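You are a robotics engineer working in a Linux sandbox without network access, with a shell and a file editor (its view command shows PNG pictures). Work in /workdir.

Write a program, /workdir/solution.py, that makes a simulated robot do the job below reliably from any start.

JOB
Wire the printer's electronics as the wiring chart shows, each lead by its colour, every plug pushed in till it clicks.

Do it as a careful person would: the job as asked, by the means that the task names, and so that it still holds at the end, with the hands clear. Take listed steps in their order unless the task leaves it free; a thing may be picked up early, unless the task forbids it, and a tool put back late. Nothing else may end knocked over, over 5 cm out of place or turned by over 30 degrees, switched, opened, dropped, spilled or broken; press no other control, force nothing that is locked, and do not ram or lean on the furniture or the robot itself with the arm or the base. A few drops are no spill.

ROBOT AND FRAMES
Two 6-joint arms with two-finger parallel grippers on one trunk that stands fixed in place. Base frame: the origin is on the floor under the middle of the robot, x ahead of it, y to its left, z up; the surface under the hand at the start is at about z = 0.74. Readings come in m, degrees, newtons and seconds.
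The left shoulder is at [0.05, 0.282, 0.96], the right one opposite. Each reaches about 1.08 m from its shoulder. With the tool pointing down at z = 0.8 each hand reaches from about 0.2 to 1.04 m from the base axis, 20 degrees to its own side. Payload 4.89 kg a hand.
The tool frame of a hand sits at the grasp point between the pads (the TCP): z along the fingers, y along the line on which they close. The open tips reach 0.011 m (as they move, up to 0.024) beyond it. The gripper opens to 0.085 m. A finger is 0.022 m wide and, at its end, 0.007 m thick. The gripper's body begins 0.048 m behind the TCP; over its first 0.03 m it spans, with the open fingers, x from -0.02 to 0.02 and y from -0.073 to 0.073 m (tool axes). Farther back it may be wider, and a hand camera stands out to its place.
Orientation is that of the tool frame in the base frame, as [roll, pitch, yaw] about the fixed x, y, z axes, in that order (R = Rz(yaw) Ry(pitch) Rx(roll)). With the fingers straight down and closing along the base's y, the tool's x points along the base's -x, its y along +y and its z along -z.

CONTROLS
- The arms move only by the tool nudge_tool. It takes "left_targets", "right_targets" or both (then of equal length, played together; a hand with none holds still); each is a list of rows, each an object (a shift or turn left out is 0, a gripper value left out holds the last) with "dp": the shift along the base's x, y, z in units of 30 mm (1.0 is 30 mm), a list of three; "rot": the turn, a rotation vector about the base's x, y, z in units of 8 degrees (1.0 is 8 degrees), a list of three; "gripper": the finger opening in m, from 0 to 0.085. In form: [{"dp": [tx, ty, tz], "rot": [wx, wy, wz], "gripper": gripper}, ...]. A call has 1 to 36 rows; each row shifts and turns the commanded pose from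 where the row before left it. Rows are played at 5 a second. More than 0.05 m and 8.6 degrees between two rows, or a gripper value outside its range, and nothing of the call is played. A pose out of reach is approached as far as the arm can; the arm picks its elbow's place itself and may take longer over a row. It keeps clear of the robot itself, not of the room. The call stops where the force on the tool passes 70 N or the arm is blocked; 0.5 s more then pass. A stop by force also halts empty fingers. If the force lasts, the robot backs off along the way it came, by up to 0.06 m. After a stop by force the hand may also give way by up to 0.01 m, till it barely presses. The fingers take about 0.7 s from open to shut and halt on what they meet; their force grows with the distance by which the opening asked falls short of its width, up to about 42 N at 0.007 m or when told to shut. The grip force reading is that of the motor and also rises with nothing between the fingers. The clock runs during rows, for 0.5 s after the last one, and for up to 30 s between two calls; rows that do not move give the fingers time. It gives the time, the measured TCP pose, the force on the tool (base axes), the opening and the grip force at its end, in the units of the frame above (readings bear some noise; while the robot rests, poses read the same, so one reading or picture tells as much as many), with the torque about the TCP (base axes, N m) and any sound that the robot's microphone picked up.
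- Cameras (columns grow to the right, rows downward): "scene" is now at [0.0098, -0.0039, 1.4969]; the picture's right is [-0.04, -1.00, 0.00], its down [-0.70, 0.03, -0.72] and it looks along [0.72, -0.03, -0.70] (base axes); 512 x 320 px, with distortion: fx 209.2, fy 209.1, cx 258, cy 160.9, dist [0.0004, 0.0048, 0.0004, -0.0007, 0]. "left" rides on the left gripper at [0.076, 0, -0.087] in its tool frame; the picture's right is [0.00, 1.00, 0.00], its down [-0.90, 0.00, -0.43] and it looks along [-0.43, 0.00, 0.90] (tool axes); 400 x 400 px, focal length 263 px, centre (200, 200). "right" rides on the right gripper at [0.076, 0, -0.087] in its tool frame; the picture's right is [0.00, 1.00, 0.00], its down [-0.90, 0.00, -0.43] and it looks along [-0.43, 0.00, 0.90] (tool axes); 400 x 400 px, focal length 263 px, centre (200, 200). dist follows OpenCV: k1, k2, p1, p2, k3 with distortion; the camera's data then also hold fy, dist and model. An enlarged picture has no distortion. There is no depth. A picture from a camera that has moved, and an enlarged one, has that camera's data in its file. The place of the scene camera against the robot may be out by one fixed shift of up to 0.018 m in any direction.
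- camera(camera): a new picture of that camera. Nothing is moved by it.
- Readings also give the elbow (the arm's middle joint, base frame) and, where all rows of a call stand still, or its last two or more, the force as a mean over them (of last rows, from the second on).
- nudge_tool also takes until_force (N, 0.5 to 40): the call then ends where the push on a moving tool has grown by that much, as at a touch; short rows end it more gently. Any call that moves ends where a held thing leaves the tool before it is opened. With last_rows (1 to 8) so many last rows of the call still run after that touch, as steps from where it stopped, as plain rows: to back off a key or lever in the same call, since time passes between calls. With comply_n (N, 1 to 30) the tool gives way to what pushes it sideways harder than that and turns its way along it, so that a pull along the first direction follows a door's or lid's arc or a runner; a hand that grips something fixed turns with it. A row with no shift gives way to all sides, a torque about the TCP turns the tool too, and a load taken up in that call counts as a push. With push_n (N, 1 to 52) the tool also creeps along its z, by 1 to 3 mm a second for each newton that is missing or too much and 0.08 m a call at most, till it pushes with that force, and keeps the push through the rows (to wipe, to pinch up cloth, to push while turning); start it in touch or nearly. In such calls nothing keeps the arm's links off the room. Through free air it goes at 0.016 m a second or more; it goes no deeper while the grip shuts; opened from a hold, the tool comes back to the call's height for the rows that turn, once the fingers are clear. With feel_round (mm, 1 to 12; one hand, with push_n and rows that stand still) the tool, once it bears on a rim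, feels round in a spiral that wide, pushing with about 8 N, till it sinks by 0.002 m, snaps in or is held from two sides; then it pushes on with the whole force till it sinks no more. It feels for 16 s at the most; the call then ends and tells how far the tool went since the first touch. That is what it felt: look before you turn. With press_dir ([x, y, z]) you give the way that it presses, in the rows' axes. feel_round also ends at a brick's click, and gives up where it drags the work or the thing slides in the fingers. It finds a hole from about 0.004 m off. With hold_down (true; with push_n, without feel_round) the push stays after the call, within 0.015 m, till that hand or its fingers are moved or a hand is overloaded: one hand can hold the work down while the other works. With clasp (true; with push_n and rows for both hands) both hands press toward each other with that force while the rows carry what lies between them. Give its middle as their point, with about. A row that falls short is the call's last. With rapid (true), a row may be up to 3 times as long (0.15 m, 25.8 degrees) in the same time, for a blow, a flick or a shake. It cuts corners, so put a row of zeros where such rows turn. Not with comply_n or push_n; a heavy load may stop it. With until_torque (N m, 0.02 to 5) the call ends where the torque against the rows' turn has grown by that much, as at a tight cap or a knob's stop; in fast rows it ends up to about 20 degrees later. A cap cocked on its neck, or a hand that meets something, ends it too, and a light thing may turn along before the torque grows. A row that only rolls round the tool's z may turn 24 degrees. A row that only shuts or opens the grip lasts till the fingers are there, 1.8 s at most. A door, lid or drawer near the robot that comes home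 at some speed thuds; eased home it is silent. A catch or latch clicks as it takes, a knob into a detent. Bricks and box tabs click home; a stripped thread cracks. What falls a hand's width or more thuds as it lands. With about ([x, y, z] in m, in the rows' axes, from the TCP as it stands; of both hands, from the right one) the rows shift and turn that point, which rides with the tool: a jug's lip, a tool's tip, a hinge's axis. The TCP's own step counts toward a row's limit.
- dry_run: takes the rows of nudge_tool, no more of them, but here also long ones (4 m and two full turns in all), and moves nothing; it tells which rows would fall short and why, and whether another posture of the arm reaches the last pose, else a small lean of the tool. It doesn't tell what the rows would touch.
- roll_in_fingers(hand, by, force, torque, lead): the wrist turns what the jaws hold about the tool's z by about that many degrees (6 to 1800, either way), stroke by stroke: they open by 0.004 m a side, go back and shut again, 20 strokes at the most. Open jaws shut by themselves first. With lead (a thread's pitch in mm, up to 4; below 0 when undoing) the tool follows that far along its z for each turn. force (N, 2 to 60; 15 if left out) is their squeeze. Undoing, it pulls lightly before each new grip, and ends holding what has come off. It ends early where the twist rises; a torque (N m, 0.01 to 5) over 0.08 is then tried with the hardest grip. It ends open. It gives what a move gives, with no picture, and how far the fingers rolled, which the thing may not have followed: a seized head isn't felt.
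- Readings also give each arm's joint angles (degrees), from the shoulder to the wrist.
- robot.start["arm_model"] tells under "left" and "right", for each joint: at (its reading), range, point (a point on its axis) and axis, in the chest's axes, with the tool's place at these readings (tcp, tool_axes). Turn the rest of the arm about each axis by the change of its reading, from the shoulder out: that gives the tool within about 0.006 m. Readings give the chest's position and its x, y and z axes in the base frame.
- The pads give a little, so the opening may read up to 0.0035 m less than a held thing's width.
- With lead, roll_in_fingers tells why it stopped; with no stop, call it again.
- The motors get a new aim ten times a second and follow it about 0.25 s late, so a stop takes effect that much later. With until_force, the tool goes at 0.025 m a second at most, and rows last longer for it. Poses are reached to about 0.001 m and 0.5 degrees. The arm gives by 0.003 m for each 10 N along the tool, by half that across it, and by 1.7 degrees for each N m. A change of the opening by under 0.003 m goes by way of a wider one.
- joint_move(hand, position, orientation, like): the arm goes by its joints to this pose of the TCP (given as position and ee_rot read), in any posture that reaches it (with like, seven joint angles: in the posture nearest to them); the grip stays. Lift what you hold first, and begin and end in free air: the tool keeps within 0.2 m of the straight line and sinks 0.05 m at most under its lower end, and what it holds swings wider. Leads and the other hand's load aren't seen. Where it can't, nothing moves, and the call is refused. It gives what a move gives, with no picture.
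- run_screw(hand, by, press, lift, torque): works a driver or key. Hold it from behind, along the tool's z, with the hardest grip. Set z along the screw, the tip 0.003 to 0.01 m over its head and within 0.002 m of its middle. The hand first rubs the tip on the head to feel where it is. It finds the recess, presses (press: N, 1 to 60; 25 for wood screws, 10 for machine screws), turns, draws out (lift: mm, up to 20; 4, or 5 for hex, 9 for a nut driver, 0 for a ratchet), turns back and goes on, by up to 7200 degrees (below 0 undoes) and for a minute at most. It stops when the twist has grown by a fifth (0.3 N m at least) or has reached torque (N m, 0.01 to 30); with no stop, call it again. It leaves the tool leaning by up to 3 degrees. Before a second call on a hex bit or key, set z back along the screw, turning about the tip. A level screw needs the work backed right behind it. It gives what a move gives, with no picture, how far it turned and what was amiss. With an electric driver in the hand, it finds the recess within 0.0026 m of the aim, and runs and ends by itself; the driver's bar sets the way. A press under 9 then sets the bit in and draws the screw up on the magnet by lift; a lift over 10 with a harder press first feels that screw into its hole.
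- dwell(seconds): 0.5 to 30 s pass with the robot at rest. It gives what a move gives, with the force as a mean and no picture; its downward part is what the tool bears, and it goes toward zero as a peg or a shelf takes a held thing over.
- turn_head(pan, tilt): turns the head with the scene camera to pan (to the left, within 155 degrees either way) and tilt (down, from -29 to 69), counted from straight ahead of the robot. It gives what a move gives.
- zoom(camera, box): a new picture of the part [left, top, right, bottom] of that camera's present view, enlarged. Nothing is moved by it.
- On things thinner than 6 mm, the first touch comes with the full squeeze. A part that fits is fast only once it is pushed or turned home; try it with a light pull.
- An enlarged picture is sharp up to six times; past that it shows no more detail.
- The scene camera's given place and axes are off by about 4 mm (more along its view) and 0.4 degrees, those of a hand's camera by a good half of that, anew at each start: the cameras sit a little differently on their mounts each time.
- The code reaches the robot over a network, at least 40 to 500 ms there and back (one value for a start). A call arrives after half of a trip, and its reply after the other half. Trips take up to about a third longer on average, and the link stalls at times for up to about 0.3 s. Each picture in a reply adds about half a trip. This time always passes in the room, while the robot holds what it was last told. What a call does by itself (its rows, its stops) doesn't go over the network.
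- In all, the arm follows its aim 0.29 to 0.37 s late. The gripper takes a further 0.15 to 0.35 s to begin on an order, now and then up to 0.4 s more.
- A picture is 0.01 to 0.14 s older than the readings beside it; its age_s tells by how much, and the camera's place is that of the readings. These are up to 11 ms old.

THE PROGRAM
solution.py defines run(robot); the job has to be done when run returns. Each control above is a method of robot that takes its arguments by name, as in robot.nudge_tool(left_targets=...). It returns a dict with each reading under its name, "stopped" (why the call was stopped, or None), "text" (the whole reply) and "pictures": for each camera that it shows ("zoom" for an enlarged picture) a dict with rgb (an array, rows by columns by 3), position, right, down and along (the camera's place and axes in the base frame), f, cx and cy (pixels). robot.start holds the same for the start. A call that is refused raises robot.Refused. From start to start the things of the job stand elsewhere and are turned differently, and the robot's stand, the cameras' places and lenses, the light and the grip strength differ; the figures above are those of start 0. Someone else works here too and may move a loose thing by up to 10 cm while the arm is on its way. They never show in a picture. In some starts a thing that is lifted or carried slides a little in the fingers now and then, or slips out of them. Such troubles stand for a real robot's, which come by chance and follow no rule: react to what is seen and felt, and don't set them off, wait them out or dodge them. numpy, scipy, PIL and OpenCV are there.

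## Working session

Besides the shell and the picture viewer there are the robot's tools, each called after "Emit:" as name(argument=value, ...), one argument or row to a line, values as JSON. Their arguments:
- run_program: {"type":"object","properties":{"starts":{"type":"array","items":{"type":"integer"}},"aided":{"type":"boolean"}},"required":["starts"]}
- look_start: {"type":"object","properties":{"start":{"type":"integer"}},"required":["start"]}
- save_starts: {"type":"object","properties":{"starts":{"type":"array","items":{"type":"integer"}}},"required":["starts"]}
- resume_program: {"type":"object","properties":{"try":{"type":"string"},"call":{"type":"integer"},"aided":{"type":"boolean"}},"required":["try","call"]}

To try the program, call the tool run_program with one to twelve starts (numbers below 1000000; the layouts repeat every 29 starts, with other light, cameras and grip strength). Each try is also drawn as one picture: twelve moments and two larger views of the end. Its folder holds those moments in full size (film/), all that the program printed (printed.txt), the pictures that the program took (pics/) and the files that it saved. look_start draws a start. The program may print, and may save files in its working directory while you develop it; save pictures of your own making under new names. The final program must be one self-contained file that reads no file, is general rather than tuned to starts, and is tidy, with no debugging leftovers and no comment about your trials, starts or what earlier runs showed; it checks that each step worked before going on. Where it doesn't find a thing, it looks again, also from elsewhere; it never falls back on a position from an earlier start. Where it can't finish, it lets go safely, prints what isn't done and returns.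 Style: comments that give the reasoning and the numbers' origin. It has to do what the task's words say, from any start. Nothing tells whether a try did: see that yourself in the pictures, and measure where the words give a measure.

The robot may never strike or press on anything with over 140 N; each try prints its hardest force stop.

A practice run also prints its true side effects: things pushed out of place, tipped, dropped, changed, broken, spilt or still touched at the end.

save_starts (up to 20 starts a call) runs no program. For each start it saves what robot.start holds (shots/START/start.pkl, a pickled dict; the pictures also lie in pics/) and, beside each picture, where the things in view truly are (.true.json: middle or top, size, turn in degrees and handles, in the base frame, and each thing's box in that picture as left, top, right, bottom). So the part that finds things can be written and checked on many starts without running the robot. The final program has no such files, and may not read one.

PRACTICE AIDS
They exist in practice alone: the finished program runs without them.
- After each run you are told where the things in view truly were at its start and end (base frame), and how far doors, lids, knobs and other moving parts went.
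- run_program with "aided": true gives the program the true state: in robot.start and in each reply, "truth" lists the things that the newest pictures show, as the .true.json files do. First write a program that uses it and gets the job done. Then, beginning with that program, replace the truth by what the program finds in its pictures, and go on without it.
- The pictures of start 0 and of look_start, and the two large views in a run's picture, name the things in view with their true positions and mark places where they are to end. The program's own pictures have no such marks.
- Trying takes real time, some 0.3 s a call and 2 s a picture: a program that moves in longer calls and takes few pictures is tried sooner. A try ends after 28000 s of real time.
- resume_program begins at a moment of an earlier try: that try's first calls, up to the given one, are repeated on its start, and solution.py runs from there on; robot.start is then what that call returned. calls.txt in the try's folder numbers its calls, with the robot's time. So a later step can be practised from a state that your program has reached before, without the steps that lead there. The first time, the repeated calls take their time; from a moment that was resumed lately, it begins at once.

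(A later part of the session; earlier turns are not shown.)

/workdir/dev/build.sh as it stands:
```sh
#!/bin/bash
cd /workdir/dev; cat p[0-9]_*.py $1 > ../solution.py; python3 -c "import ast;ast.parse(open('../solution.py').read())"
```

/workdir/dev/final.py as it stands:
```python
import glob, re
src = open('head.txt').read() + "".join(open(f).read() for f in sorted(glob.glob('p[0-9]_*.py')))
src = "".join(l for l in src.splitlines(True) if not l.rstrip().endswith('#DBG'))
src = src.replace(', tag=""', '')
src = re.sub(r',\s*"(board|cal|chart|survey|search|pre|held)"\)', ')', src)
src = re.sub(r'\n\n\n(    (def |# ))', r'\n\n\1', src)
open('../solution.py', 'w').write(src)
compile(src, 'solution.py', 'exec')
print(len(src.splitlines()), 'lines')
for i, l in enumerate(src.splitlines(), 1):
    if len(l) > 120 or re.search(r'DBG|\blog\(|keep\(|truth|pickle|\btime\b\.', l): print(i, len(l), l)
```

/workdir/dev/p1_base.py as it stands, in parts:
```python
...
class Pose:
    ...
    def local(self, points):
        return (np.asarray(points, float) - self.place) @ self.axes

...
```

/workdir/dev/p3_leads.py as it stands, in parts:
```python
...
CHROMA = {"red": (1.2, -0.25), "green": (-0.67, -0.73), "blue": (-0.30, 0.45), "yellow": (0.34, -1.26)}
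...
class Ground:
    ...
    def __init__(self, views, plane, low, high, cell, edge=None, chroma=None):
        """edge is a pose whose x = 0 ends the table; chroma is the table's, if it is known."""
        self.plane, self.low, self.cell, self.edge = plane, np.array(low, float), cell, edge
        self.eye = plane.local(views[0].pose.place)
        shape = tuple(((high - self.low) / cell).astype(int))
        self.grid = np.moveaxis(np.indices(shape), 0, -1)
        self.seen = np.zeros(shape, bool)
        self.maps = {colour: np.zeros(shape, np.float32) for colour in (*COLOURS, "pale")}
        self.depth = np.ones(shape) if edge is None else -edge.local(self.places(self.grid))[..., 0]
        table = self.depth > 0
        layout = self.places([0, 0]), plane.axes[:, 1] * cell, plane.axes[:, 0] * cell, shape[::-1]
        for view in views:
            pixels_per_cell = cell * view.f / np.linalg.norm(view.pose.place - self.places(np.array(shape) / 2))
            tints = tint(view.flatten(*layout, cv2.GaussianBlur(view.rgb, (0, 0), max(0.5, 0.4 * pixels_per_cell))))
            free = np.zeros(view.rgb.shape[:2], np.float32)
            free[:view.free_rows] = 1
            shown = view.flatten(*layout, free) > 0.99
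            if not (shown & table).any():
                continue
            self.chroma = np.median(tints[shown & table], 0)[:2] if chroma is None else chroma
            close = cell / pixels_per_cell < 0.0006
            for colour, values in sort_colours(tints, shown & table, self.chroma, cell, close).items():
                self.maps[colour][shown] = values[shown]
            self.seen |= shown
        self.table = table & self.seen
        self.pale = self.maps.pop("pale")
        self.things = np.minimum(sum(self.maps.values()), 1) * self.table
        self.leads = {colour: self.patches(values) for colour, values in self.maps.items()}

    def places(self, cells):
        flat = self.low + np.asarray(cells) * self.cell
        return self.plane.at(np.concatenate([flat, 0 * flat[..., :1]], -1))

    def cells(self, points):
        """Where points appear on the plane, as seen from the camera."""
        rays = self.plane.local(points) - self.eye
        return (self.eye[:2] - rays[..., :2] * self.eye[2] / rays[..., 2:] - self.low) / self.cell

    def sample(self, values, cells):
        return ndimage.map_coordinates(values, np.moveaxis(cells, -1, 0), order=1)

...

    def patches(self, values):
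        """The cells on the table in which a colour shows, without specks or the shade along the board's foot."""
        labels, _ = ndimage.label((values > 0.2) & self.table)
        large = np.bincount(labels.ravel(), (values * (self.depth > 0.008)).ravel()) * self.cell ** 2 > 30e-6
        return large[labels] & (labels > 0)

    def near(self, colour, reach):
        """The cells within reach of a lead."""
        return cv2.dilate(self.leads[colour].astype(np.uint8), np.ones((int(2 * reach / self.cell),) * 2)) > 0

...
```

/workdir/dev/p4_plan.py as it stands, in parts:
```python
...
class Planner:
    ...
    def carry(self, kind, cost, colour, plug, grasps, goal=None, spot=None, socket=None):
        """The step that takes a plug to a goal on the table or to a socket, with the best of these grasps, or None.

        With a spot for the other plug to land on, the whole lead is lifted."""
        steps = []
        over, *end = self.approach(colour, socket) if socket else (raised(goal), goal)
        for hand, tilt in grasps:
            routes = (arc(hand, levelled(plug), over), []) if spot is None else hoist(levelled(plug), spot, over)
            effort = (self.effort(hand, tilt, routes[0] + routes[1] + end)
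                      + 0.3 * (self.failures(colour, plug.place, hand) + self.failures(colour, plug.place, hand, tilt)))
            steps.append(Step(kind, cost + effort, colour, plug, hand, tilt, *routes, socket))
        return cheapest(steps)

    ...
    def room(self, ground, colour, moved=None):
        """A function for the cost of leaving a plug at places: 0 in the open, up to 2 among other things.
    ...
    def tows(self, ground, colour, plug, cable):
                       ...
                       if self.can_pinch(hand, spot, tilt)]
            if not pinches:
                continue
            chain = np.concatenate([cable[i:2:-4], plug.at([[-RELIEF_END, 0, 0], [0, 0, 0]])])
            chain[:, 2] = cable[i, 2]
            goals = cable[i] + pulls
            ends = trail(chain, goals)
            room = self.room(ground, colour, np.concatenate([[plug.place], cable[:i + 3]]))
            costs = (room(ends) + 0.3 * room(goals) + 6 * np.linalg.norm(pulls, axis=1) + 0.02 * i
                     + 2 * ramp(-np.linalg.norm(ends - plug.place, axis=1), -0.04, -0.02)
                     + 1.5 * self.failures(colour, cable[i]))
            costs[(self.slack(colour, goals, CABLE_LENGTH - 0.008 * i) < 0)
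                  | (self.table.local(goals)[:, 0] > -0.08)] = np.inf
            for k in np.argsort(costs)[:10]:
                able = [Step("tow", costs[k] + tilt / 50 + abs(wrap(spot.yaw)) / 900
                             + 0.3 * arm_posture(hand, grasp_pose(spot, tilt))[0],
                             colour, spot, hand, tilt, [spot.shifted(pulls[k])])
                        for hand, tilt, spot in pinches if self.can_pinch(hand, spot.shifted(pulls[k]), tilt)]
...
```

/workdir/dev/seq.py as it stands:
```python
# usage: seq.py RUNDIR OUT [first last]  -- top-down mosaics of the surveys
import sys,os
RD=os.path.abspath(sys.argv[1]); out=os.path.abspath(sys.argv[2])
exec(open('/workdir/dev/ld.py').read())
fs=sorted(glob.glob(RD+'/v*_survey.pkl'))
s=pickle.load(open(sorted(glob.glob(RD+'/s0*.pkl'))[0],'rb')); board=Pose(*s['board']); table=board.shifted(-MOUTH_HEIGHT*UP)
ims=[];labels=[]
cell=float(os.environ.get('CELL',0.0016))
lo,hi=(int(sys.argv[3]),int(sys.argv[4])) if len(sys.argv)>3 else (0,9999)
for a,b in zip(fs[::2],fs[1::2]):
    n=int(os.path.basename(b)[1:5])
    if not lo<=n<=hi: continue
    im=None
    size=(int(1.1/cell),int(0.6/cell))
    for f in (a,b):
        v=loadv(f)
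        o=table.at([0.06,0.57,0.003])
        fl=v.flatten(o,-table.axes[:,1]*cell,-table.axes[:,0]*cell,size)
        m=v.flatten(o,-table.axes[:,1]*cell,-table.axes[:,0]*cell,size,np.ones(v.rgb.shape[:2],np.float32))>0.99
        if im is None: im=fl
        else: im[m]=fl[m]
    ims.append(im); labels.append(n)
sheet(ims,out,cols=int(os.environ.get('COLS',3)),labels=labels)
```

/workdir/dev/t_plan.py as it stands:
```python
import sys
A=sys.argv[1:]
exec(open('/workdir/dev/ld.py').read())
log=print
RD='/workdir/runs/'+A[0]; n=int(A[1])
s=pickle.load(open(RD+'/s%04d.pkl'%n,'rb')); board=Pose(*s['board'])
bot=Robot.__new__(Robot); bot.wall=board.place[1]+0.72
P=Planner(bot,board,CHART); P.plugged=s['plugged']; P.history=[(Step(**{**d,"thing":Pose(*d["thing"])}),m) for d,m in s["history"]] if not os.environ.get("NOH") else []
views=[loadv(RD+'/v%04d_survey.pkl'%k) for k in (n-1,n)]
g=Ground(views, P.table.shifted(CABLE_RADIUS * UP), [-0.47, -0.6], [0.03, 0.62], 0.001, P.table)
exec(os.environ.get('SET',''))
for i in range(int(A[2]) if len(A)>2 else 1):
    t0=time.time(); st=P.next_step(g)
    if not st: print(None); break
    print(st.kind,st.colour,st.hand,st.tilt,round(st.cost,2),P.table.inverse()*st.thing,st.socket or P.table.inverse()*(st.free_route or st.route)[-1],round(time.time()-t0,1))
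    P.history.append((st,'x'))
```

View /tmp/a.png

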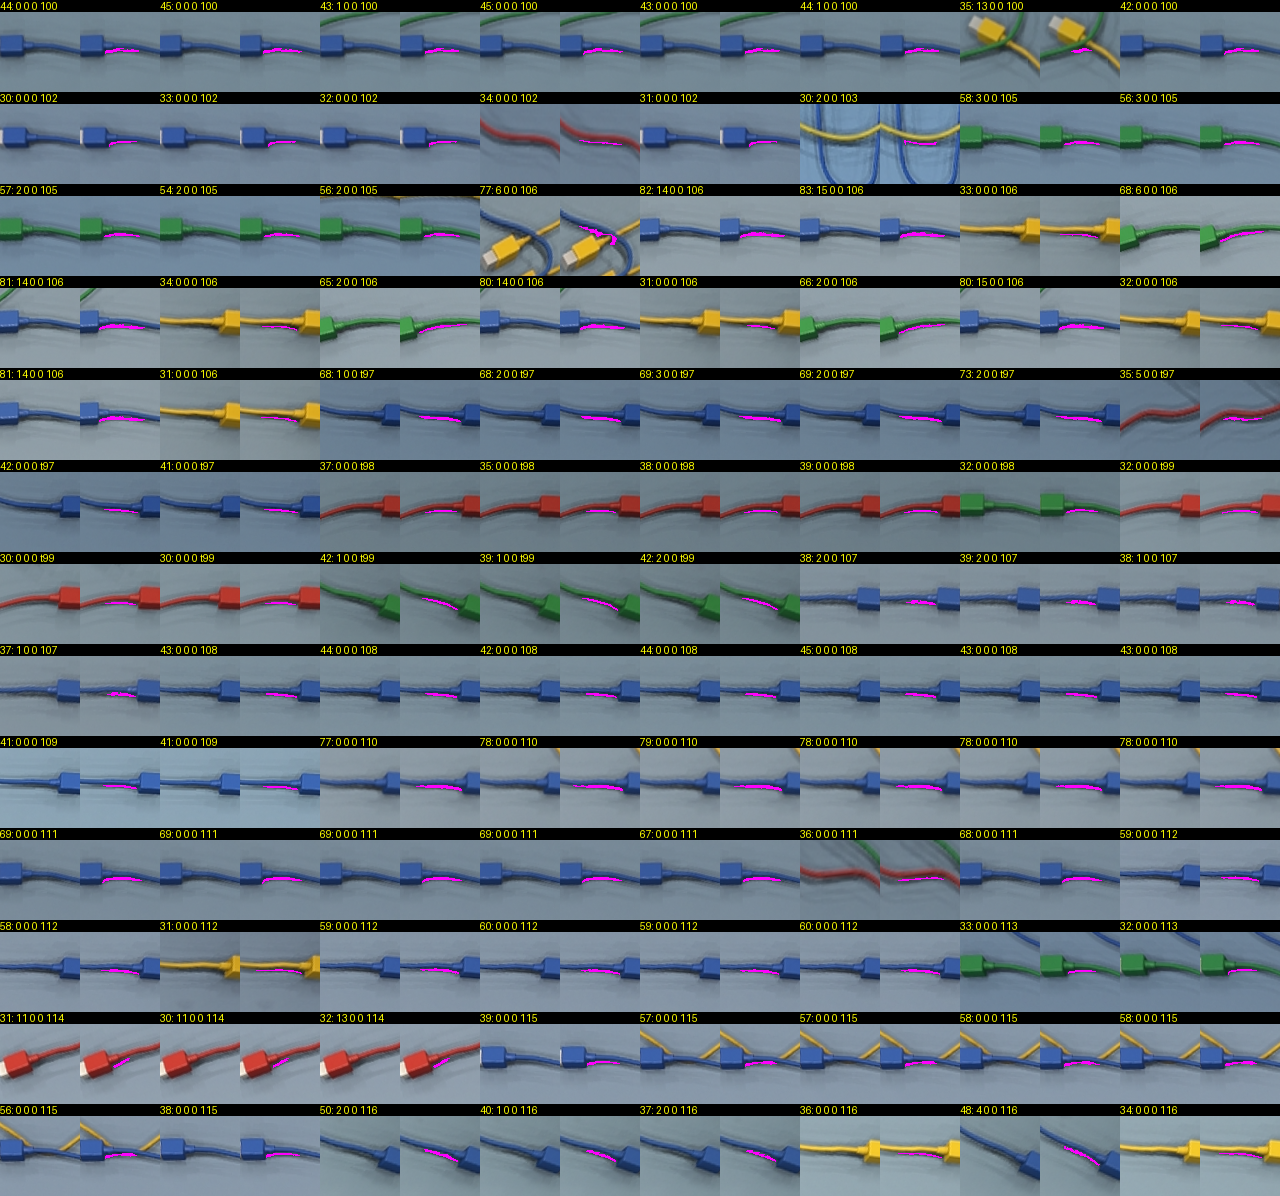

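```bash
cd /workdir/dev; python3 - <<'E'
def sub(f,a,b):
    s=open(f).read(); assert s.count(a)==1,(f,a,s.count(a)); open(f,'w').write(s.replace(a,b))
sub('p3_leads.py','''        self.depth = np.ones(shape) if edge is None else -edge.local(self.places(self.grid))[..., 0]
        table = self.depth > 0
''','''        depth = np.ones(shape) if edge is None else -edge.local(self.places(self.grid))[..., 0]
        table = depth > 0
''')
sub('p3_leads.py','''        self.leads = {colour: self.patches(values) for colour, values in self.maps.items()}
''','''        self.leads = {colour: self.patches(self.maps[colour]) for colour in CHROMA}
        # Strips of deep shade lie along the other leads and the board's foot; the black lead also shows elsewhere.
        shade = np.any([depth < 0.008, *(self.near(colour, 0.004) for colour in CHROMA)], 0)
        self.leads["black"] = self.patches(self.maps["black"], ~shade)
''')
sub('p3_leads.py','''    def patches(self, values):
        """The cells on the table in which a colour shows, without specks or the shade along the board's foot."""
        labels, _ = ndimage.label((values > 0.2) & self.table)
        large = np.bincount(labels.ravel(), (values * (self.depth > 0.008)).ravel()) * self.cell ** 2 > 30e-6
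''','''    def patches(self, values, trusted=True):
        """The cells on the table in which a colour shows, in patches with at least 30 mm2 of trusted cells."""
        labels, _ = ndimage.label((values > 0.2) & self.table)
        large = np.bincount(labels.ravel(), (values * trusted).ravel()) * self.cell ** 2 > 30e-6
''')
sub('p4_plan.py','''        steps = []
        # The first 30 mm of cable are off the table.
''','''        # A plugged cable hangs too high for the fingers to pass over it.
        hanging = sum((ground.near(self.colours[name], 0.008) for name in self.plugged - set(self.chart[colour])),
                      np.zeros(ground.seen.shape))
        steps = []
        # The first 30 mm of cable are off the table.
''')
sub('p4_plan.py','''            costs = (room(ends) + 0.3 * room(goals) + 6 * np.linalg.norm(pulls, axis=1) + 0.02 * i
''','''            crossed = ground.sample(hanging, ground.cells(np.linspace(cable[i], goals, 25))).any(0)
            costs = (room(ends) + 0.3 * room(goals) + 6 * np.linalg.norm(pulls, axis=1) + 0.02 * i + 2 * crossed
''')
E
python3 t_plan.py 034_start109 64 1;  python3 t_plan.py 034_start109 104 2; python3 t_plan.py 034_start109 164 1; awk '/^STEP #130 /,/^RESULT/' ../runs/034_start107/log.txt | cut -c1-260;  awk '/^STEP #292 /,/^RESULT/' ../runs/034_start109/log.txt | cut -c1-260; awk '/^STEP #164 /,/^RESULT/' ../runs/034_start112/log.txt | cut -c1-200 | tail -14;  awk '/^STEP #87 /,/^RESULT/' ../runs/034_start117/log.txt | cut -c1-200 | tail -14
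```

```text
  agenda [(0.2, 'black', 'clear'), (1.0, 'blue', 'in'), (1.16, 'red', 'in'), (1.42, 'black', 'in')] [('red', 'green'), ('red', 'yellow')]
  plugs black [([-0.0932 -0.0826 0.0060 | 93.2 0.0 0.0], 7, 0.0), ([-0.1334 -0.0855 0.0060 | 93.8 0.0 0.0], 8, 0.0)]
clear black right 20 2.46 [-0.1334 -0.0855 0.0060 | 93.8 0.0 0.0] [-0.3800 0.1600 0.0640 | 90.0 0.0 0.0] 1.1
  agenda [(0.84, 'black', 'clear'), (1.17, 'red', 'in'), (1.44, 'black', 'in'), (1.79, 'green', 'clear')] [('red', 'green'), ('red', 'yellow')]
  plugs black [([-0.0933 -0.0826 0.0060 | 93.3 0.0 0.0], 7, 2.5), ([-0.1333 -0.0857 0.0060 | 93.7 0.0 0.0], 8, 2.5)]
tow black right 0 2.04 [-0.1259 -0.1802 0.0020 | -88.8 0.0 0.0] [-0.2603 -0.3146 0.0020 | -88.8 0.0 0.0] 3.2
  agenda [(0.84, 'black', 'clear'), (1.17, 'red', 'in'), (1.44, 'black', 'in'), (1.79, 'green', 'clear')] [('red', 'green'), ('red', 'yellow')]
  plugs black [([-0.0933 -0.0826 0.0060 | 93.3 0.0 0.0], 7, 2.5), ([-0.1333 -0.0857 0.0060 | 93.7 0.0 0.0], 8, 2.5)]
tow black right 0 2.45 [-0.1246 -0.2437 0.0020 | -76.3 0.0 0.0] [-0.2307 -0.3497 0.0020 | -76.3 0.0 0.0] 3.2
  agenda [(0.83, 'black', 'clear'), (1.16, 'red', 'in'), (1.43, 'black', 'in'), (1.78, 'green', 'clear')] [('red', 'green'), ('red', 'yellow')]
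  plugs black [([-0.1804 -0.1257 0.0060 | 106.9 0.0 0.0], 7, 2.5), ([-0.1012 -0.1033 0.0060 | 86.1 0.0 0.0], 7, 2.5)]
tow black right 0 2.21 [-0.1634 -0.1788 0.0020 | -78.1 0.0 0.0] [-0.2587 -0.2338 0.0020 | -78.1 0.0 0.0] 4.5
STEP #130 insert blue right 20 cost 0.56 thing [-0.3775 0.0403 0.0059 | 93.0 0.0 0.0] goal Z over [-0.3156 -0.2356 0.4299 | 45.0 0.0 0.0] cpu 1.2
   #131 t=310.0 right 14 [0.4157 -0.0356 0.8343 | 92.8 19.8 0.3] F [ 0.  -0.1 -0.3] open 0.024  
RESULT insert blue out of reach
STEP #292 insert green left 10 cost 0.81 thing [-0.3016 -0.0166 0.0060 | 133.4 0.0 0.0] goal Y MOTOR over [-0.2700 0.1095 0.4300 | 60.0 0.0 0.0] cpu 1.4
   #293 t=862.4 left 18 [0.5349 0.0137 0.8492 | 133.6 9.8 0.1] F [-0.7  0.2 -0.7] open 0.0239  
   #294 picture left pre [241, 83, 391, 234] 
   #295 t=865.4 left 3 [0.4762 -0.0417 0.8390 | 133.6 10.1 -0.3] F [-0.2 -0.1 -0.7] open 0.0239  
   #296 picture left pre [127, 91, 272, 236] 
  fits [([0.4726 -0.0358 0.7460 | 134.6 0.0 2.2], 1.08), ([0.4726 -0.0358 0.7460 | 134.6 0.0 2.2], 1.079), ([0.4737 -0.0365 0.7476 | 133.9 2.6 33.9], 0.972), ([0.4747 -0.0368 0.7477 | 132.0 4.3 74.4], 0.973), ([0.4726 -0.0358 0.7460 | 134.6 -0.1 2.2], 1.079)]
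  seen [0.0009 -0.0005 0.0000 | 1.1 0.0 0.0] [('green', 1.1, 1.0, 0)] TRUE ['[ 0.5 -0.1  0. ] y0 t90 z[0.74, 0.752]']
RESULT insert green out of reach
  gripped [0.4204 0.0403 0.7460 | 143.6 0.0 0.0] 0.016 above -0.0005
   #172 t=405.2 right 21 [0.6027 -0.0257 0.8714 | 0.3 19.8 -0.3] F [-0.8  0.1  0. ] open 0.016 {'until_force': 4} 
   #173 picture right held [152, 200, 236, 283] 
  held TRUE ['[-0.  -0.2 -0.5] y1 t90 z[0.844, 0.857]']
  edge blue 0.0 1.0
   #174 t=408.1 right 10 [0.7352 -0.0020 0.8058 | -0.4 20.0 0.2] F [-0.6  0.4 -0.6] open 0.016  
   #175 t=409.3 right 2 [0.7400 0.0004 0.8049 | -0.3 20.0 0.2] F [ 0.   0.3 -0.5] open 0.016  
  before [-11.2   0.3  -0.1]
   #176 t=411.3 right 9 [0.7438 0.0021 0.8033 | -0.1 19.6 -0.1] F [-2.9 -0.1  1. ] open 0.016 {'until_force': 18} ["stopped in row 7 (right hand): the force on the tool changed by as much as was asked
  pushed [-7.6  1.9 -1.8] False
   #177 t=416.1 right 2 [0.7529 0.0002 0.8058 | -0.2 16.7 -0.6] F [-1.6 -1.1 -0.1] open 0.016 {'push_n': 20, 'feel_round': 4, 'press_dir': [np.float64(0.9999978014699636), np.float64(-0.00209691564905
  felt [0.0005 -0.0002 0.0001 | -0.3 -3.2 -0.6] True
   #178 t=418.2 right 3 [0.7538 0.0005 0.8053 | -0.2 16.7 -0.6] F [-0.3 -0.4  0.2] open 0.024  
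RESULT insert blue done
   #99 picture right held [158, 192, 234, 268] 
  held TRUE ['[-0.5 -0.2  0.1] y1 t90 z[0.845, 0.858]']
  edge red -1.6 0.86
   #100 t=258.4 right 10 [0.8334 0.1478 0.8056 | -0.5 29.9 0.1] F [-0.5  0.2 -0.2] open 0.0156  
   #101 t=259.9 right 2 [0.8382 0.1493 0.8066 | -0.0 29.9 0.1] F [-2.4 -0.1 -0.1] open 0.0156  
   #102 t=261.2 right 1 [0.8393 0.1512 0.8067 | -0.0 29.9 0.1] F [0.1 0.4 0. ] open 0.0156  
   #103 t=262.4 right 1 [0.8393 0.1502 0.8064 | -0.5 29.9 0.1] F [-0.3 -0.4 -0.5] open 0.0156  
  before [-10.6   0.2  -0.1]
   #104 t=264.7 right 9 [0.8470 0.1501 0.8063 | -0.5 29.9 -0.1] F [ 5.1 -1.3  0.1] open 0.0156 {'until_force': 18} ["stopped in row 7 (right hand): the force on the tool changed by as much as was aske
  pushed [-2.9  0.  -0.2] False
   #105 t=267.9 right 2 [0.8517 0.1508 0.8083 | 0.0 25.4 -1.2] F [-4.7 -1.   1.3] open 0.0156 {'push_n': 20, 'feel_round': 4, 'press_dir': [np.float64(0.9999964476848504), np.float64(-0.00266544887029
  felt [-0.0000 0.0003 0.0009 | -0.4 -4.6 -1.1] True
   #106 t=269.8 right 3 [0.8529 0.1507 0.8083 | 0.0 24.9 -1.2] F [-0.1  0.1  0.6] open 0.0239  
RESULT insert red done
```

```bash
cd /workdir/dev; python3 final.py; mkdir -p old7; cp p[0-9]_*.py head.txt ../solution.py old7/; ./build.sh
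```

```text
1681 lines
139 50     logs = np.log(np.asarray(rgb, np.float32) + 4)
```

Emit:
run_program(
  starts=[119,120,121,122,123,125,126,127,128,129,130,138],
  aided=true,
)

```text
start 119: the program ran to its end; ended at 862 s after 312 calls; force stops 0; side effects: none; picture: runs/035_start119/film.png
truly, at the start (base frame, m): red lead middle [0.737, -0.103, 0.744]; red plug middle [0.762, 0.002, 0.746], turned -27.0 degrees; red plug middle [0.803, -0.002, 0.746], turned -26.0 degrees; green lead middle [0.56, 0.088, 0.743]; green plug middle [0.608, -0.016, 0.746], turned -145.0 degrees; green plug middle [0.641, 0.006, 0.746], turned -145.0 degrees; blue lead middle [0.794, 0.269, 0.743]; blue plug middle [0.754, 0.165, 0.746], turned 162.0 degrees; blue plug middle [0.792, 0.153, 0.746], turned 162.0 degrees; yellow lead middle [0.587, 0.354, 0.743]; yellow plug middle [0.601, 0.239, 0.746], turned -163.0 degrees; yellow plug middle [0.639, 0.251, 0.746], turned -163.0 degrees; black lead middle [0.697, -0.218, 0.743]; black plug middle [0.623, -0.125, 0.746], turned 27.0 degrees; black plug middle [0.666, -0.111, 0.747], turned 31.0 degrees
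truly, at the end (base frame, m): red lead middle [0.708, 0.114, 0.761]; red plug middle [0.812, 0.2, 0.784], turned -90.0 degrees; red plug middle [0.812, 0.03, 0.783], turned -90.0 degrees; green lead middle [0.723, 0.201, 0.767]; green plug middle [0.812, 0.07, 0.784], turned -90.0 degrees; green plug middle [0.812, 0.329, 0.783], turned -90.0 degrees; blue lead middle [0.704, -0.099, 0.758]; blue plug middle [0.812, -0.14, 0.784], turned -90.0 degrees; blue plug middle [0.812, -0.05, 0.783], turned -90.0 degrees; yellow lead middle [0.725, -0.119, 0.761]; yellow plug middle [0.813, -0.01, 0.784], turned -90.0 degrees; yellow plug middle [0.814, -0.225, 0.784], turned -90.0 degrees; black lead middle [0.711, 0.183, 0.768]; black plug middle [0.813, 0.11, 0.784], turned -90.0 degrees; black plug middle [0.813, 0.265, 0.784], turned -90.0 degrees
The tow step of the red lead failed (blocked).
All ten plugs have clicked in.

start 120: the program ran to its end; ended at 708 s after 294 calls; force stops 0; side effects: none; picture: runs/035_start120/film.png
truly, at the start (base frame, m): red lead middle [0.839, -0.189, 0.743]; red plug middle [0.788, -0.093, 0.746], turned 30.0 degrees; red plug middle [0.822, -0.072, 0.746], turned 30.0 degrees; green lead middle [0.754, 0.068, 0.743]; green plug middle [0.696, -0.028, 0.746], turned 151.0 degrees; green plug middle [0.731, -0.047, 0.746], turned 151.0 degrees; blue lead middle [0.816, 0.143, 0.743]; blue plug middle [0.789, 0.032, 0.746], turned 176.0 degrees; blue plug middle [0.829, 0.029, 0.746], turned 176.0 degrees; yellow lead middle [0.774, 0.295, 0.743]; yellow plug middle [0.692, 0.214, 0.746], turned 145.0 degrees; yellow plug middle [0.724, 0.191, 0.746], turned 145.0 degrees; black lead middle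 [0.615, -0.227, 0.743]; black plug middle [0.626, -0.112, 0.746], turned -16.0 degrees; black plug middle [0.664, -0.123, 0.746], turned -16.0 degrees
truly, at the end (base frame, m): red lead middle [0.774, 0.112, 0.763]; red plug middle [0.862, 0.03, 0.784], turned -90.0 degrees; red plug middle [0.862, 0.2, 0.784], turned -90.0 degrees; green lead middle [0.791, 0.195, 0.76]; green plug middle [0.862, 0.33, 0.784], turned -90.0 degrees; green plug middle [0.862, 0.07, 0.784], turned -90.0 degrees; blue lead middle [0.756, -0.106, 0.765]; blue plug middle [0.862, -0.05, 0.784], turned -90.0 degrees; blue plug middle [0.862, -0.14, 0.785], turned -90.0 degrees; yellow lead middle [0.77, -0.114, 0.767]; yellow plug middle [0.864, -0.01, 0.784], turned -90.0 degrees; yellow plug middle [0.863, -0.225, 0.784], turned -90.0 degrees; black lead middle [0.757, 0.183, 0.761]; black plug middle [0.863, 0.265, 0.784], turned -90.0 degrees; black plug middle [0.863, 0.11, 0.784], turned -90.0 degrees
The insert step of the green lead failed (on its side).
The insert step of the green lead failed (on its side).
All ten plugs have clicked in.

start 121: the program ran to its end; ended at 681 s after 260 calls; force stops 0; side effects: none; picture: runs/035_start121/film.png
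truly, at the start (base frame, m): red lead middle [0.773, -0.139, 0.743]; red plug middle [0.815, -0.032, 0.746], turned -31.0 degrees; red plug middle [0.849, -0.052, 0.746], turned -31.0 degrees; green lead middle [0.737, 0.158, 0.743]; green plug middle [0.727, 0.044, 0.746], turned -175.0 degrees; green plug middle [0.767, 0.047, 0.746], turned -175.0 degrees; blue lead middle [0.794, 0.288, 0.743]; blue plug middle [0.827, 0.178, 0.746], turned -153.0 degrees; blue plug middle [0.863, 0.196, 0.746], turned -154.0 degrees; yellow lead middle [0.665, 0.419, 0.743]; yellow plug middle [0.673, 0.303, 0.746], turned -166.0 degrees; yellow plug middle [0.712, 0.313, 0.746], turned -166.0 degrees; black lead middle [0.547, -0.158, 0.743]; black plug middle [0.583, -0.048, 0.746], turned -28.0 degrees; black plug middle [0.619, -0.067, 0.746], turned -28.0 degrees
truly, at the end (base frame, m): red lead middle [0.761, 0.167, 0.771]; red plug middle [0.862, 0.08, 0.784], turned -90.0 degrees; red plug middle [0.862, 0.25, 0.784], turned -90.0 degrees; green lead middle [0.775, 0.249, 0.761]; green plug middle [0.862, 0.12, 0.784], turned -90.0 degrees; green plug middle [0.862, 0.38, 0.784], turned -90.0 degrees; blue lead middle [0.753, -0.047, 0.761]; blue plug middle [0.862, -0.09, 0.784], turned -90.0 degrees; blue plug middle [0.862, 0.0, 0.784], turned -90.0 degrees; yellow lead middle [0.789, -0.073, 0.771]; yellow plug middle [0.863, -0.175, 0.784], turned -90.0 degrees; yellow plug middle [0.864, 0.04, 0.784], turned -90.0 degrees; black lead middle [0.757, 0.239, 0.769]; black plug middle [0.863, 0.16, 0.784], turned -90.0 degrees; black plug middle [0.863, 0.315, 0.784], turned -90.0 degrees
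All ten plugs have clicked in.

start 122: the program ran to its end; ended at 714 s after 304 calls; force stops 0; side effects: none; picture: runs/035_start122/film.png
truly, at the start (base frame, m): red lead middle [0.752, -0.08, 0.743]; red plug middle [0.723, 0.026, 0.746], turned 16.0 degrees; red plug middle [0.761, 0.037, 0.746], turned 16.0 degrees; green lead middle [0.593, 0.143, 0.744]; green plug middle [0.565, 0.035, 0.746], turned 176.0 degrees; green plug middle [0.604, 0.026, 0.746], turned 176.0 degrees; blue lead middle [0.703, 0.236, 0.743]; blue plug middle [0.723, 0.123, 0.746], turned -160.0 degrees; blue plug middle [0.761, 0.137, 0.746], turned -160.0 degrees; yellow lead middle [0.544, 0.187, 0.744]; yellow plug middle [0.476, 0.091, 0.746], turned 154.0 degrees; yellow plug middle [0.513, 0.077, 0.746], turned 156.0 degrees; black lead middle [0.463, -0.191, 0.743]; black plug middle [0.483, -0.077, 0.746], turned -20.0 degrees; black plug middle [0.521, -0.091, 0.746], turned -20.0 degrees
truly, at the end (base frame, m): red lead middle [0.667, 0.126, 0.77]; red plug middle [0.762, 0.03, 0.784], turned -90.0 degrees; red plug middle [0.762, 0.2, 0.784], turned -90.0 degrees; green lead middle [0.675, 0.194, 0.77]; green plug middle [0.762, 0.07, 0.784], turned 90.0 degrees; green plug middle [0.762, 0.33, 0.783], turned 90.0 degrees; blue lead middle [0.656, -0.1, 0.77]; blue plug middle [0.762, -0.05, 0.784], turned -90.0 degrees; blue plug middle [0.762, -0.14, 0.784], turned -90.0 degrees; yellow lead middle [0.664, -0.116, 0.768]; yellow plug middle [0.763, -0.225, 0.784], turned -90.0 degrees; yellow plug middle [0.764, -0.01, 0.784], turned -90.0 degrees; black lead middle [0.658, 0.188, 0.759]; black plug middle [0.763, 0.265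, 0.784], turned -90.0 degrees; black plug middle [0.763, 0.11, 0.784], turned -90.0 degrees
The insert step of the blue lead failed (slid).
The insert step of the yellow lead failed (slid).
The insert step of the red lead failed (out of reach).
All ten plugs have clicked in.

start 123: the program ran to its end; ended at 642 s after 268 calls; force stops 0; side effects: none; picture: runs/035_start123/film.png
truly, at the start (base frame, m): red lead middle [0.718, -0.226, 0.743]; red plug middle [0.691, -0.114, 0.746], turned 3.0 degrees; red plug middle [0.731, -0.112, 0.746], turned 3.0 degrees; green lead middle [0.546, 0.034, 0.743]; green plug middle [0.582, -0.075, 0.746], turned -152.0 degrees; green plug middle [0.617, -0.056, 0.746], turned -152.0 degrees; blue lead middle [0.742, 0.106, 0.743]; blue plug middle [0.713, -0.005, 0.746], turned 175.0 degrees; blue plug middle [0.753, -0.008, 0.746], turned 175.0 degrees; yellow lead middle [0.607, 0.264, 0.743]; yellow plug middle [0.581, 0.151, 0.746], turned 177.0 degrees; yellow plug middle [0.62, 0.149, 0.746], turned 177.0 degrees; black lead middle [0.672, -0.368, 0.743]; black plug middle [0.585, -0.293, 0.746], turned 39.0 degrees; black plug middle [0.616, -0.268, 0.746], turned 39.0 degrees
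truly, at the end (base frame, m): red lead middle [0.658, 0.021, 0.765]; red plug middle [0.762, 0.1, 0.784], turned -90.0 degrees; red plug middle [0.762, -0.07, 0.784], turned -90.0 degrees; green lead middle [0.675, 0.101, 0.761]; green plug middle [0.762, -0.03, 0.784], turned -90.0 degrees; green plug middle [0.762, 0.23, 0.784], turned -90.0 degrees; blue lead middle [0.654, -0.195, 0.759]; blue plug middle [0.762, -0.24, 0.784], turned -90.0 degrees; blue plug middle [0.762, -0.15, 0.784], turned -90.0 degrees; yellow lead middle [0.672, -0.217, 0.764]; yellow plug middle [0.763, -0.11, 0.785], turned -90.0 degrees; yellow plug middle [0.763, -0.325, 0.784], turned -90.0 degrees; black lead middle [0.658, 0.089, 0.768]; black plug middle [0.763, 0.01, 0.784], turned -90.0 degrees; black plug middle [0.763, 0.165, 0.784], turned -91.0 degrees
All ten plugs have clicked in.

start 125: the program ran to its end; ended at 709 s after 291 calls; force stops 0; side effects: none; picture: runs/035_start125/film.png
truly, at the start (base frame, m): red lead middle [0.761, -0.212, 0.743]; red plug middle [0.756, -0.098, 0.746], turned -7.0 degrees; red plug middle [0.796, -0.103, 0.746], turned -7.0 degrees; green lead middle [0.644, -0.025, 0.743]; green plug middle [0.622, -0.138, 0.746], turned 179.0 degrees; green plug middle [0.662, -0.139, 0.746], turned 179.0 degrees; blue lead middle [0.794, 0.228, 0.743]; blue plug middle [0.759, 0.12, 0.746], turned 170.0 degrees; blue plug middle [0.799, 0.113, 0.746], turned 170.0 degrees; yellow lead middle [0.662, 0.339, 0.743]; yellow plug middle [0.629, 0.228, 0.746], turned 173.0 degrees; yellow plug middle [0.668, 0.223, 0.746], turned 173.0 degrees; black lead middle [0.552, -0.238, 0.743]; black plug middle [0.521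, -0.127, 0.746], turned 5.0 degrees; black plug middle [0.561, -0.123, 0.746], turned 5.0 degrees
truly, at the end (base frame, m): red lead middle [0.709, 0.069, 0.768]; red plug middle [0.812, -0.02, 0.784], turned -90.0 degrees; red plug middle [0.812, 0.15, 0.784], turned -90.0 degrees; green lead middle [0.722, 0.147, 0.771]; green plug middle [0.812, 0.02, 0.784], turned -90.0 degrees; green plug middle [0.812, 0.28, 0.784], turned -90.0 degrees; blue lead middle [0.703, -0.15, 0.761]; blue plug middle [0.812, -0.19, 0.784], turned -90.0 degrees; blue plug middle [0.812, -0.1, 0.784], turned -90.0 degrees; yellow lead middle [0.737, -0.17, 0.767]; yellow plug middle [0.813, -0.275, 0.784], turned -90.0 degrees; yellow plug middle [0.813, -0.06, 0.784], turned -90.0 degrees; black lead middle [0.707, 0.14, 0.768]; black plug middle [0.813, 0.06, 0.784], turned -90.0 degrees; black plug middle [0.813, 0.215, 0.784], turned -90.0 degrees
The shift step of the yellow lead failed (on its side).
All ten plugs have clicked in.

start 126: the program ran to its end; ended at 714 s after 291 calls; force stops 0; side effects: none; picture: runs/035_start126/film.png
truly, at the start (base frame, m): red lead middle [0.8, -0.061, 0.743]; red plug middle [0.771, 0.047, 0.746], turned 12.0 degrees; red plug middle [0.81, 0.055, 0.746], turned 12.0 degrees; green lead middle [0.696, 0.231, 0.743]; green plug middle [0.691, 0.117, 0.746], turned -172.0 degrees; green plug middle [0.731, 0.122, 0.746], turned -172.0 degrees; blue lead middle [0.8, 0.345, 0.743]; blue plug middle [0.762, 0.244, 0.746], turned 156.0 degrees; blue plug middle [0.798, 0.228, 0.746], turned 156.0 degrees; yellow lead middle [0.558, 0.322, 0.743]; yellow plug middle [0.512, 0.215, 0.746], turned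 167.0 degrees; yellow plug middle [0.551, 0.206, 0.746], turned 167.0 degrees; black lead middle [0.814, -0.279, 0.743]; black plug middle [0.726, -0.203, 0.746], turned 39.0 degrees; black plug middle [0.757, -0.178, 0.746], turned 39.0 degrees
truly, at the end (base frame, m): red lead middle [0.709, 0.221, 0.761]; red plug middle [0.812, 0.3, 0.784], turned -90.0 degrees; red plug middle [0.812, 0.13, 0.784], turned -90.0 degrees; green lead middle [0.732, 0.3, 0.766]; green plug middle [0.812, 0.43, 0.784], turned -90.0 degrees; green plug middle [0.812, 0.17, 0.784], turned -90.0 degrees; blue lead middle [0.706, -0.007, 0.758]; blue plug middle [0.812, -0.04, 0.784], turned -90.0 degrees; blue plug middle [0.812, 0.05, 0.784], turned -90.0 degrees; yellow lead middle [0.721, -0.015, 0.768]; yellow plug middle [0.814, 0.09, 0.784], turned -90.0 degrees; yellow plug middle [0.813, -0.125, 0.784], turned -90.0 degrees; black lead middle [0.707, 0.292, 0.762]; black plug middle [0.813, 0.365, 0.784], turned -90.0 degrees; black plug middle [0.813, 0.21, 0.784], turned -90.0 degrees
All ten plugs have clicked in.

start 127: the program ran to its end; ended at 763 s after 301 calls; force stops 0; side effects: none; picture: runs/035_start127/film.png
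truly, at the start (base frame, m): red lead middle [0.731, -0.141, 0.743]; red plug middle [0.67, -0.047, 0.746], turned 30.0 degrees; red plug middle [0.704, -0.028, 0.746], turned 30.0 degrees; green lead middle [0.55, 0.161, 0.743]; green plug middle [0.574, 0.049, 0.746], turned -158.0 degrees; green plug middle [0.611, 0.064, 0.746], turned -158.0 degrees; blue lead middle [0.748, 0.184, 0.743]; blue plug middle [0.704, 0.087, 0.746], turned 150.0 degrees; blue plug middle [0.738, 0.067, 0.746], turned 150.0 degrees; yellow lead middle [0.646, 0.393, 0.743]; yellow plug middle [0.599, 0.287, 0.746], turned 166.0 degrees; yellow plug middle [0.638, 0.277, 0.746], turned 166.0 degrees; black lead middle [0.493, -0.191, 0.743]; black plug middle [0.469, -0.078, 0.746], turned 2.0 degrees; black plug middle [0.509, -0.077, 0.746], turned 2.0 degrees
truly, at the end (base frame, m): red lead middle [0.666, 0.131, 0.773]; red plug middle [0.762, 0.03, 0.784], turned -90.0 degrees; red plug middle [0.762, 0.2, 0.784], turned -90.0 degrees; green lead middle [0.672, 0.196, 0.769]; green plug middle [0.762, 0.07, 0.783], turned -90.0 degrees; green plug middle [0.762, 0.33, 0.785], turned -90.0 degrees; blue lead middle [0.657, -0.116, 0.76]; blue plug middle [0.762, -0.14, 0.784], turned -90.0 degrees; blue plug middle [0.762, -0.05, 0.784], turned -90.0 degrees; yellow lead middle [0.664, -0.116, 0.762]; yellow plug middle [0.763, -0.225, 0.784], turned -90.0 degrees; yellow plug middle [0.763, -0.01, 0.783], turned -90.0 degrees; black lead middle [0.675, 0.186, 0.766]; black plug middle [0.763, 0.265, 0.783], turned -91.0 degrees; black plug middle [0.763, 0.11, 0.784], turned -90.0 degrees
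The insert step of the blue lead failed (out of reach).
The clear step of the green lead failed (slipped out).
Something fell while the green lead was handled.
All ten plugs have clicked in.

start 128: the program ran to its end; ended at 727 s after 290 calls; force stops 0; side effects: none; picture: runs/035_start128/film.png
truly, at the start (base frame, m): red lead middle [0.76, -0.066, 0.743]; red plug middle [0.775, 0.048, 0.746], turned -18.0 degrees; red plug middle [0.813, 0.036, 0.746], turned -18.0 degrees; green lead middle [0.656, 0.217, 0.743]; green plug middle [0.67, 0.104, 0.746], turned -163.0 degrees; green plug middle [0.708, 0.115, 0.746], turned -163.0 degrees; blue lead middle [0.853, 0.221, 0.743]; blue plug middle [0.82, 0.118, 0.746], turned 159.0 degrees; blue plug middle [0.858, 0.103, 0.746], turned 159.0 degrees; yellow lead middle [0.769, 0.485, 0.743]; yellow plug middle [0.758, 0.37, 0.746], turned -176.0 degrees; yellow plug middle [0.798, 0.373, 0.746], turned -176.0 degrees; black lead middle [0.659, -0.28, 0.743]; black plug middle [0.704, -0.174, 0.746], turned -34.0 degrees; black plug middle [0.738, -0.196, 0.746], turned -34.0 degrees
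truly, at the end (base frame, m): red lead middle [0.765, 0.155, 0.766]; red plug middle [0.862, 0.08, 0.784], turned -90.0 degrees; red plug middle [0.862, 0.25, 0.784], turned -90.0 degrees; green lead middle [0.773, 0.251, 0.766]; green plug middle [0.862, 0.12, 0.783], turned -90.0 degrees; green plug middle [0.862, 0.38, 0.784], turned -90.0 degrees; blue lead middle [0.757, -0.062, 0.758]; blue plug middle [0.862, -0.09, 0.784], turned -90.0 degrees; blue plug middle [0.862, 0.0, 0.784], turned -90.0 degrees; yellow lead middle [0.772, -0.065, 0.768]; yellow plug middle [0.864, 0.04, 0.784], turned -90.0 degrees; yellow plug middle [0.863, -0.175, 0.784], turned -90.0 degrees; black lead middle [0.758, 0.24, 0.759]; black plug middle [0.863, 0.315, 0.784], turned -90.0 degrees; black plug middle [0.863, 0.16, 0.784], turned -90.0 degrees
The insert step of the red lead failed (on its side).
All ten plugs have clicked in.

start 129: the program ran to its end; ended at 748 s after 297 calls; force stops 0; side effects: none; picture: runs/035_start129/film.png
truly, at the start (base frame, m): red lead middle [0.777, -0.133, 0.743]; red plug middle [0.774, -0.018, 0.746], turned -8.0 degrees; red plug middle [0.813, -0.024, 0.746], turned -8.0 degrees; green lead middle [0.617, 0.014, 0.743]; green plug middle [0.584, -0.096, 0.746], turned 173.0 degrees; green plug middle [0.624, -0.101, 0.746], turned 173.0 degrees; blue lead middle [0.789, 0.252, 0.743]; blue plug middle [0.745, 0.147, 0.746], turned 167.0 degrees; blue plug middle [0.784, 0.137, 0.746], turned 167.0 degrees; yellow lead middle [0.576, 0.251, 0.743]; yellow plug middle [0.616, 0.142, 0.746], turned -150.0 degrees; yellow plug middle [0.651, 0.162, 0.746], turned -150.0 degrees; black lead middle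 [0.649, -0.308, 0.743]; black plug middle [0.614, -0.199, 0.746], turned 8.0 degrees; black plug middle [0.654, -0.193, 0.746], turned 8.0 degrees
truly, at the end (base frame, m): red lead middle [0.708, 0.073, 0.767]; red plug middle [0.812, -0.02, 0.784], turned -91.0 degrees; red plug middle [0.812, 0.15, 0.784], turned 90.0 degrees; green lead middle [0.722, 0.147, 0.774]; green plug middle [0.812, 0.02, 0.784], turned -90.0 degrees; green plug middle [0.812, 0.28, 0.784], turned -90.0 degrees; blue lead middle [0.704, -0.149, 0.759]; blue plug middle [0.812, -0.19, 0.784], turned -90.0 degrees; blue plug middle [0.812, -0.1, 0.784], turned -90.0 degrees; yellow lead middle [0.715, -0.168, 0.763]; yellow plug middle [0.813, -0.275, 0.784], turned -90.0 degrees; yellow plug middle [0.814, -0.06, 0.784], turned -90.0 degrees; black lead middle [0.727, 0.134, 0.765]; black plug middle [0.813, 0.215, 0.784], turned -90.0 degrees; black plug middle [0.813, 0.06, 0.784], turned -90.0 degrees
All ten plugs have clicked in.

start 130: the program ran to its end; ended at 774 s after 307 calls; force stops 0; side effects: none; picture: runs/035_start130/film.png
truly, at the start (base frame, m): red lead middle [0.725, -0.032, 0.743]; red plug middle [0.718, 0.083, 0.746], turned -7.0 degrees; red plug middle [0.758, 0.078, 0.746], turned -7.0 degrees; green lead middle [0.618, 0.212, 0.743]; green plug middle [0.592, 0.102, 0.746], turned 174.0 degrees; green plug middle [0.632, 0.095, 0.746], turned 178.0 degrees; blue lead middle [0.682, 0.308, 0.743]; blue plug middle [0.741, 0.211, 0.746], turned -142.0 degrees; blue plug middle [0.756, 0.224, 0.746], turned -145.0 degrees; yellow lead middle [0.654, 0.457, 0.743]; yellow plug middle [0.693, 0.348, 0.746], turned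 -151.0 degrees; yellow plug middle [0.727, 0.367, 0.746], turned -151.0 degrees; black lead middle [0.595, -0.157, 0.743]; black plug middle [0.589, -0.042, 0.746], turned -7.0 degrees; black plug middle [0.629, -0.047, 0.746], turned -7.0 degrees
truly, at the end (base frame, m): red lead middle [0.709, 0.163, 0.76]; red plug middle [0.812, 0.25, 0.784], turned -90.0 degrees; red plug middle [0.812, 0.08, 0.784], turned -90.0 degrees; green lead middle [0.725, 0.251, 0.762]; green plug middle [0.812, 0.12, 0.784], turned -90.0 degrees; green plug middle [0.812, 0.38, 0.784], turned -90.0 degrees; blue lead middle [0.704, -0.04, 0.76]; blue plug middle [0.812, -0.09, 0.784], turned -90.0 degrees; blue plug middle [0.812, 0.0, 0.784], turned -90.0 degrees; yellow lead middle [0.725, -0.067, 0.762]; yellow plug middle [0.814, 0.04, 0.784], turned -90.0 degrees; yellow plug middle [0.813, -0.175, 0.784], turned -90.0 degrees; black lead middle [0.71, 0.23, 0.77]; black plug middle [0.813, 0.16, 0.784], turned -90.0 degrees; black plug middle [0.813, 0.315, 0.784], turned -90.0 degrees
The clear step of the blue lead failed (blocked).
All ten plugs have clicked in.

start 138: the program ran to its end; ended at 690 s after 269 calls; force stops 0; side effects: none; picture: runs/035_start138/film.png
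truly, at the start (base frame, m): red lead middle [0.741, -0.132, 0.743]; red plug middle [0.687, -0.041, 0.746], turned 39.0 degrees; red plug middle [0.718, -0.016, 0.746], turned 39.0 degrees; green lead middle [0.575, 0.109, 0.743]; green plug middle [0.54, 0.001, 0.746], turned -149.0 degrees; green plug middle [0.575, 0.021, 0.746], turned -149.0 degrees; blue lead middle [0.67, 0.172, 0.743]; blue plug middle [0.685, 0.058, 0.746], turned -162.0 degrees; blue plug middle [0.724, 0.07, 0.746], turned -162.0 degrees; yellow lead middle [0.516, 0.195, 0.743]; yellow plug middle [0.507, 0.079, 0.746], turned -174.0 degrees; yellow plug middle [0.547, 0.083, 0.746], turned -174.0 degrees; black lead middle [0.671, -0.217, 0.743]; black plug middle [0.642, -0.105, 0.746], turned 4.0 degrees; black plug middle [0.682, -0.102, 0.746], turned 4.0 degrees
truly, at the end (base frame, m): red lead middle [0.661, 0.082, 0.763]; red plug middle [0.762, 0.15, 0.784], turned -90.0 degrees; red plug middle [0.762, -0.02, 0.784], turned -90.0 degrees; green lead middle [0.73, 0.178, 0.759]; green plug middle [0.762, 0.28, 0.784], turned -90.0 degrees; green plug middle [0.762, 0.02, 0.784], turned -90.0 degrees; blue lead middle [0.654, -0.149, 0.76]; blue plug middle [0.762, -0.19, 0.784], turned -90.0 degrees; blue plug middle [0.762, -0.1, 0.784], turned -90.0 degrees; yellow lead middle [0.665, -0.169, 0.764]; yellow plug middle [0.763, -0.275, 0.784], turned -90.0 degrees; yellow plug middle [0.764, -0.06, 0.784], turned -90.0 degrees; black lead middle [0.679, 0.136, 0.763]; black plug middle [0.763, 0.215, 0.784], turned -90.0 degrees; black plug middle [0.763, 0.06, 0.784], turned -90.0 degrees
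All ten plugs have clicked in.
```

```bash
cd /workdir/dev; python3 final.py; ./show.sh -q ../runs/035_start* | grep -E "==|->|felt|<|steps|w1" | cut -c1-150; ./show.sh ../runs/035_start119 | head -12;  CELL=0.0022 COLS=3 python3 seq.py ../runs/035_start119 /tmp/a.png 0 200
```

```text
1681 lines
139 50     logs = np.log(np.asarray(rgb, np.float32) + 4)
== ../runs/035_start119
#102 tow red l0  -> blocked
 steps 16 t 860.5
== ../runs/035_start120
#26 clear blue l20  w16.9
#86 insert green l20 Y (p0 r88) w11.8 roll-60.0 -> on its side
#100 insert green l20 Y (p0 r88) w11.8 roll50.0 -> on its side
 steps 14 t 708.1
== ../runs/035_start121
 steps 12 t 680.0
== ../runs/035_start122
#26 clear red l20  w16.8
#45 insert blue r10 Z held(0.2 0.2 -2.6 t101) e-1.8/0.02 held(1.1 -0.1 -2.3 t101) e-1.4/0.09 -> slid
#106 insert yellow r0 EXT held(-0. 0.4 -8.3 t106) e-1.8/0.34 held(0.4 -0.2 -8.6 t106) e-1.4/0.33 -> slid
#231 insert red l10 X MOTOR -> out of reach
 steps 15 t 713.9
== ../runs/035_start123
#210 insert red l20 X w15.5
 steps 12 t 641.7
== ../runs/035_start125
#122 shift yellow l20  (p-3 r87) w11.9 roll-50.0 -> on its side
 steps 15 t 709.0
== ../runs/035_start126
#26 clear blue l20  w16.7
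#85 shift red l20  w17.0
#179 insert yellow l20 EXTRUDER p-10.6! felt [0.0003 -0.0002 0.0033 | 0.2 -2.2 1.0] True
 steps 14 t 713.5
== ../runs/035_start127
#45 insert blue l20 Z MOTOR -> out of reach
#94 clear green l20  <thud#102> -> slipped out
 steps 15 t 762.7
== ../runs/035_start128
#45 shift blue l20  w16.8
#222 insert red l20 X (p-2 r88) w12.1 roll-50.0 -> on its side
 steps 14 t 726.2
== ../runs/035_start129
#104 insert red l20 X MOTOR (p-14 r0) w16.6
 steps 14 t 746.8
== ../runs/035_start130
#26 clear blue l20  -> blocked
 steps 15 t 773.4
== ../runs/035_start138
 steps 13 t 689.0
== ../runs/035_start119
#26 clear blue l20 
#45 clear yellow l20 
#64 insert black l10 HEAT
#84 insert black l20 RELAY
#102 tow red l0  -> blocked
#110 nudge red l0  (p0 r87) err(-4.4 0.8 -20.7 p-0)
#123 tow red l0 
#136 tow red l0 
#149 insert red l20 X
#170 insert red l20 X MOTOR
#188 insert yellow r20 EXT (p-4 r-1)
```

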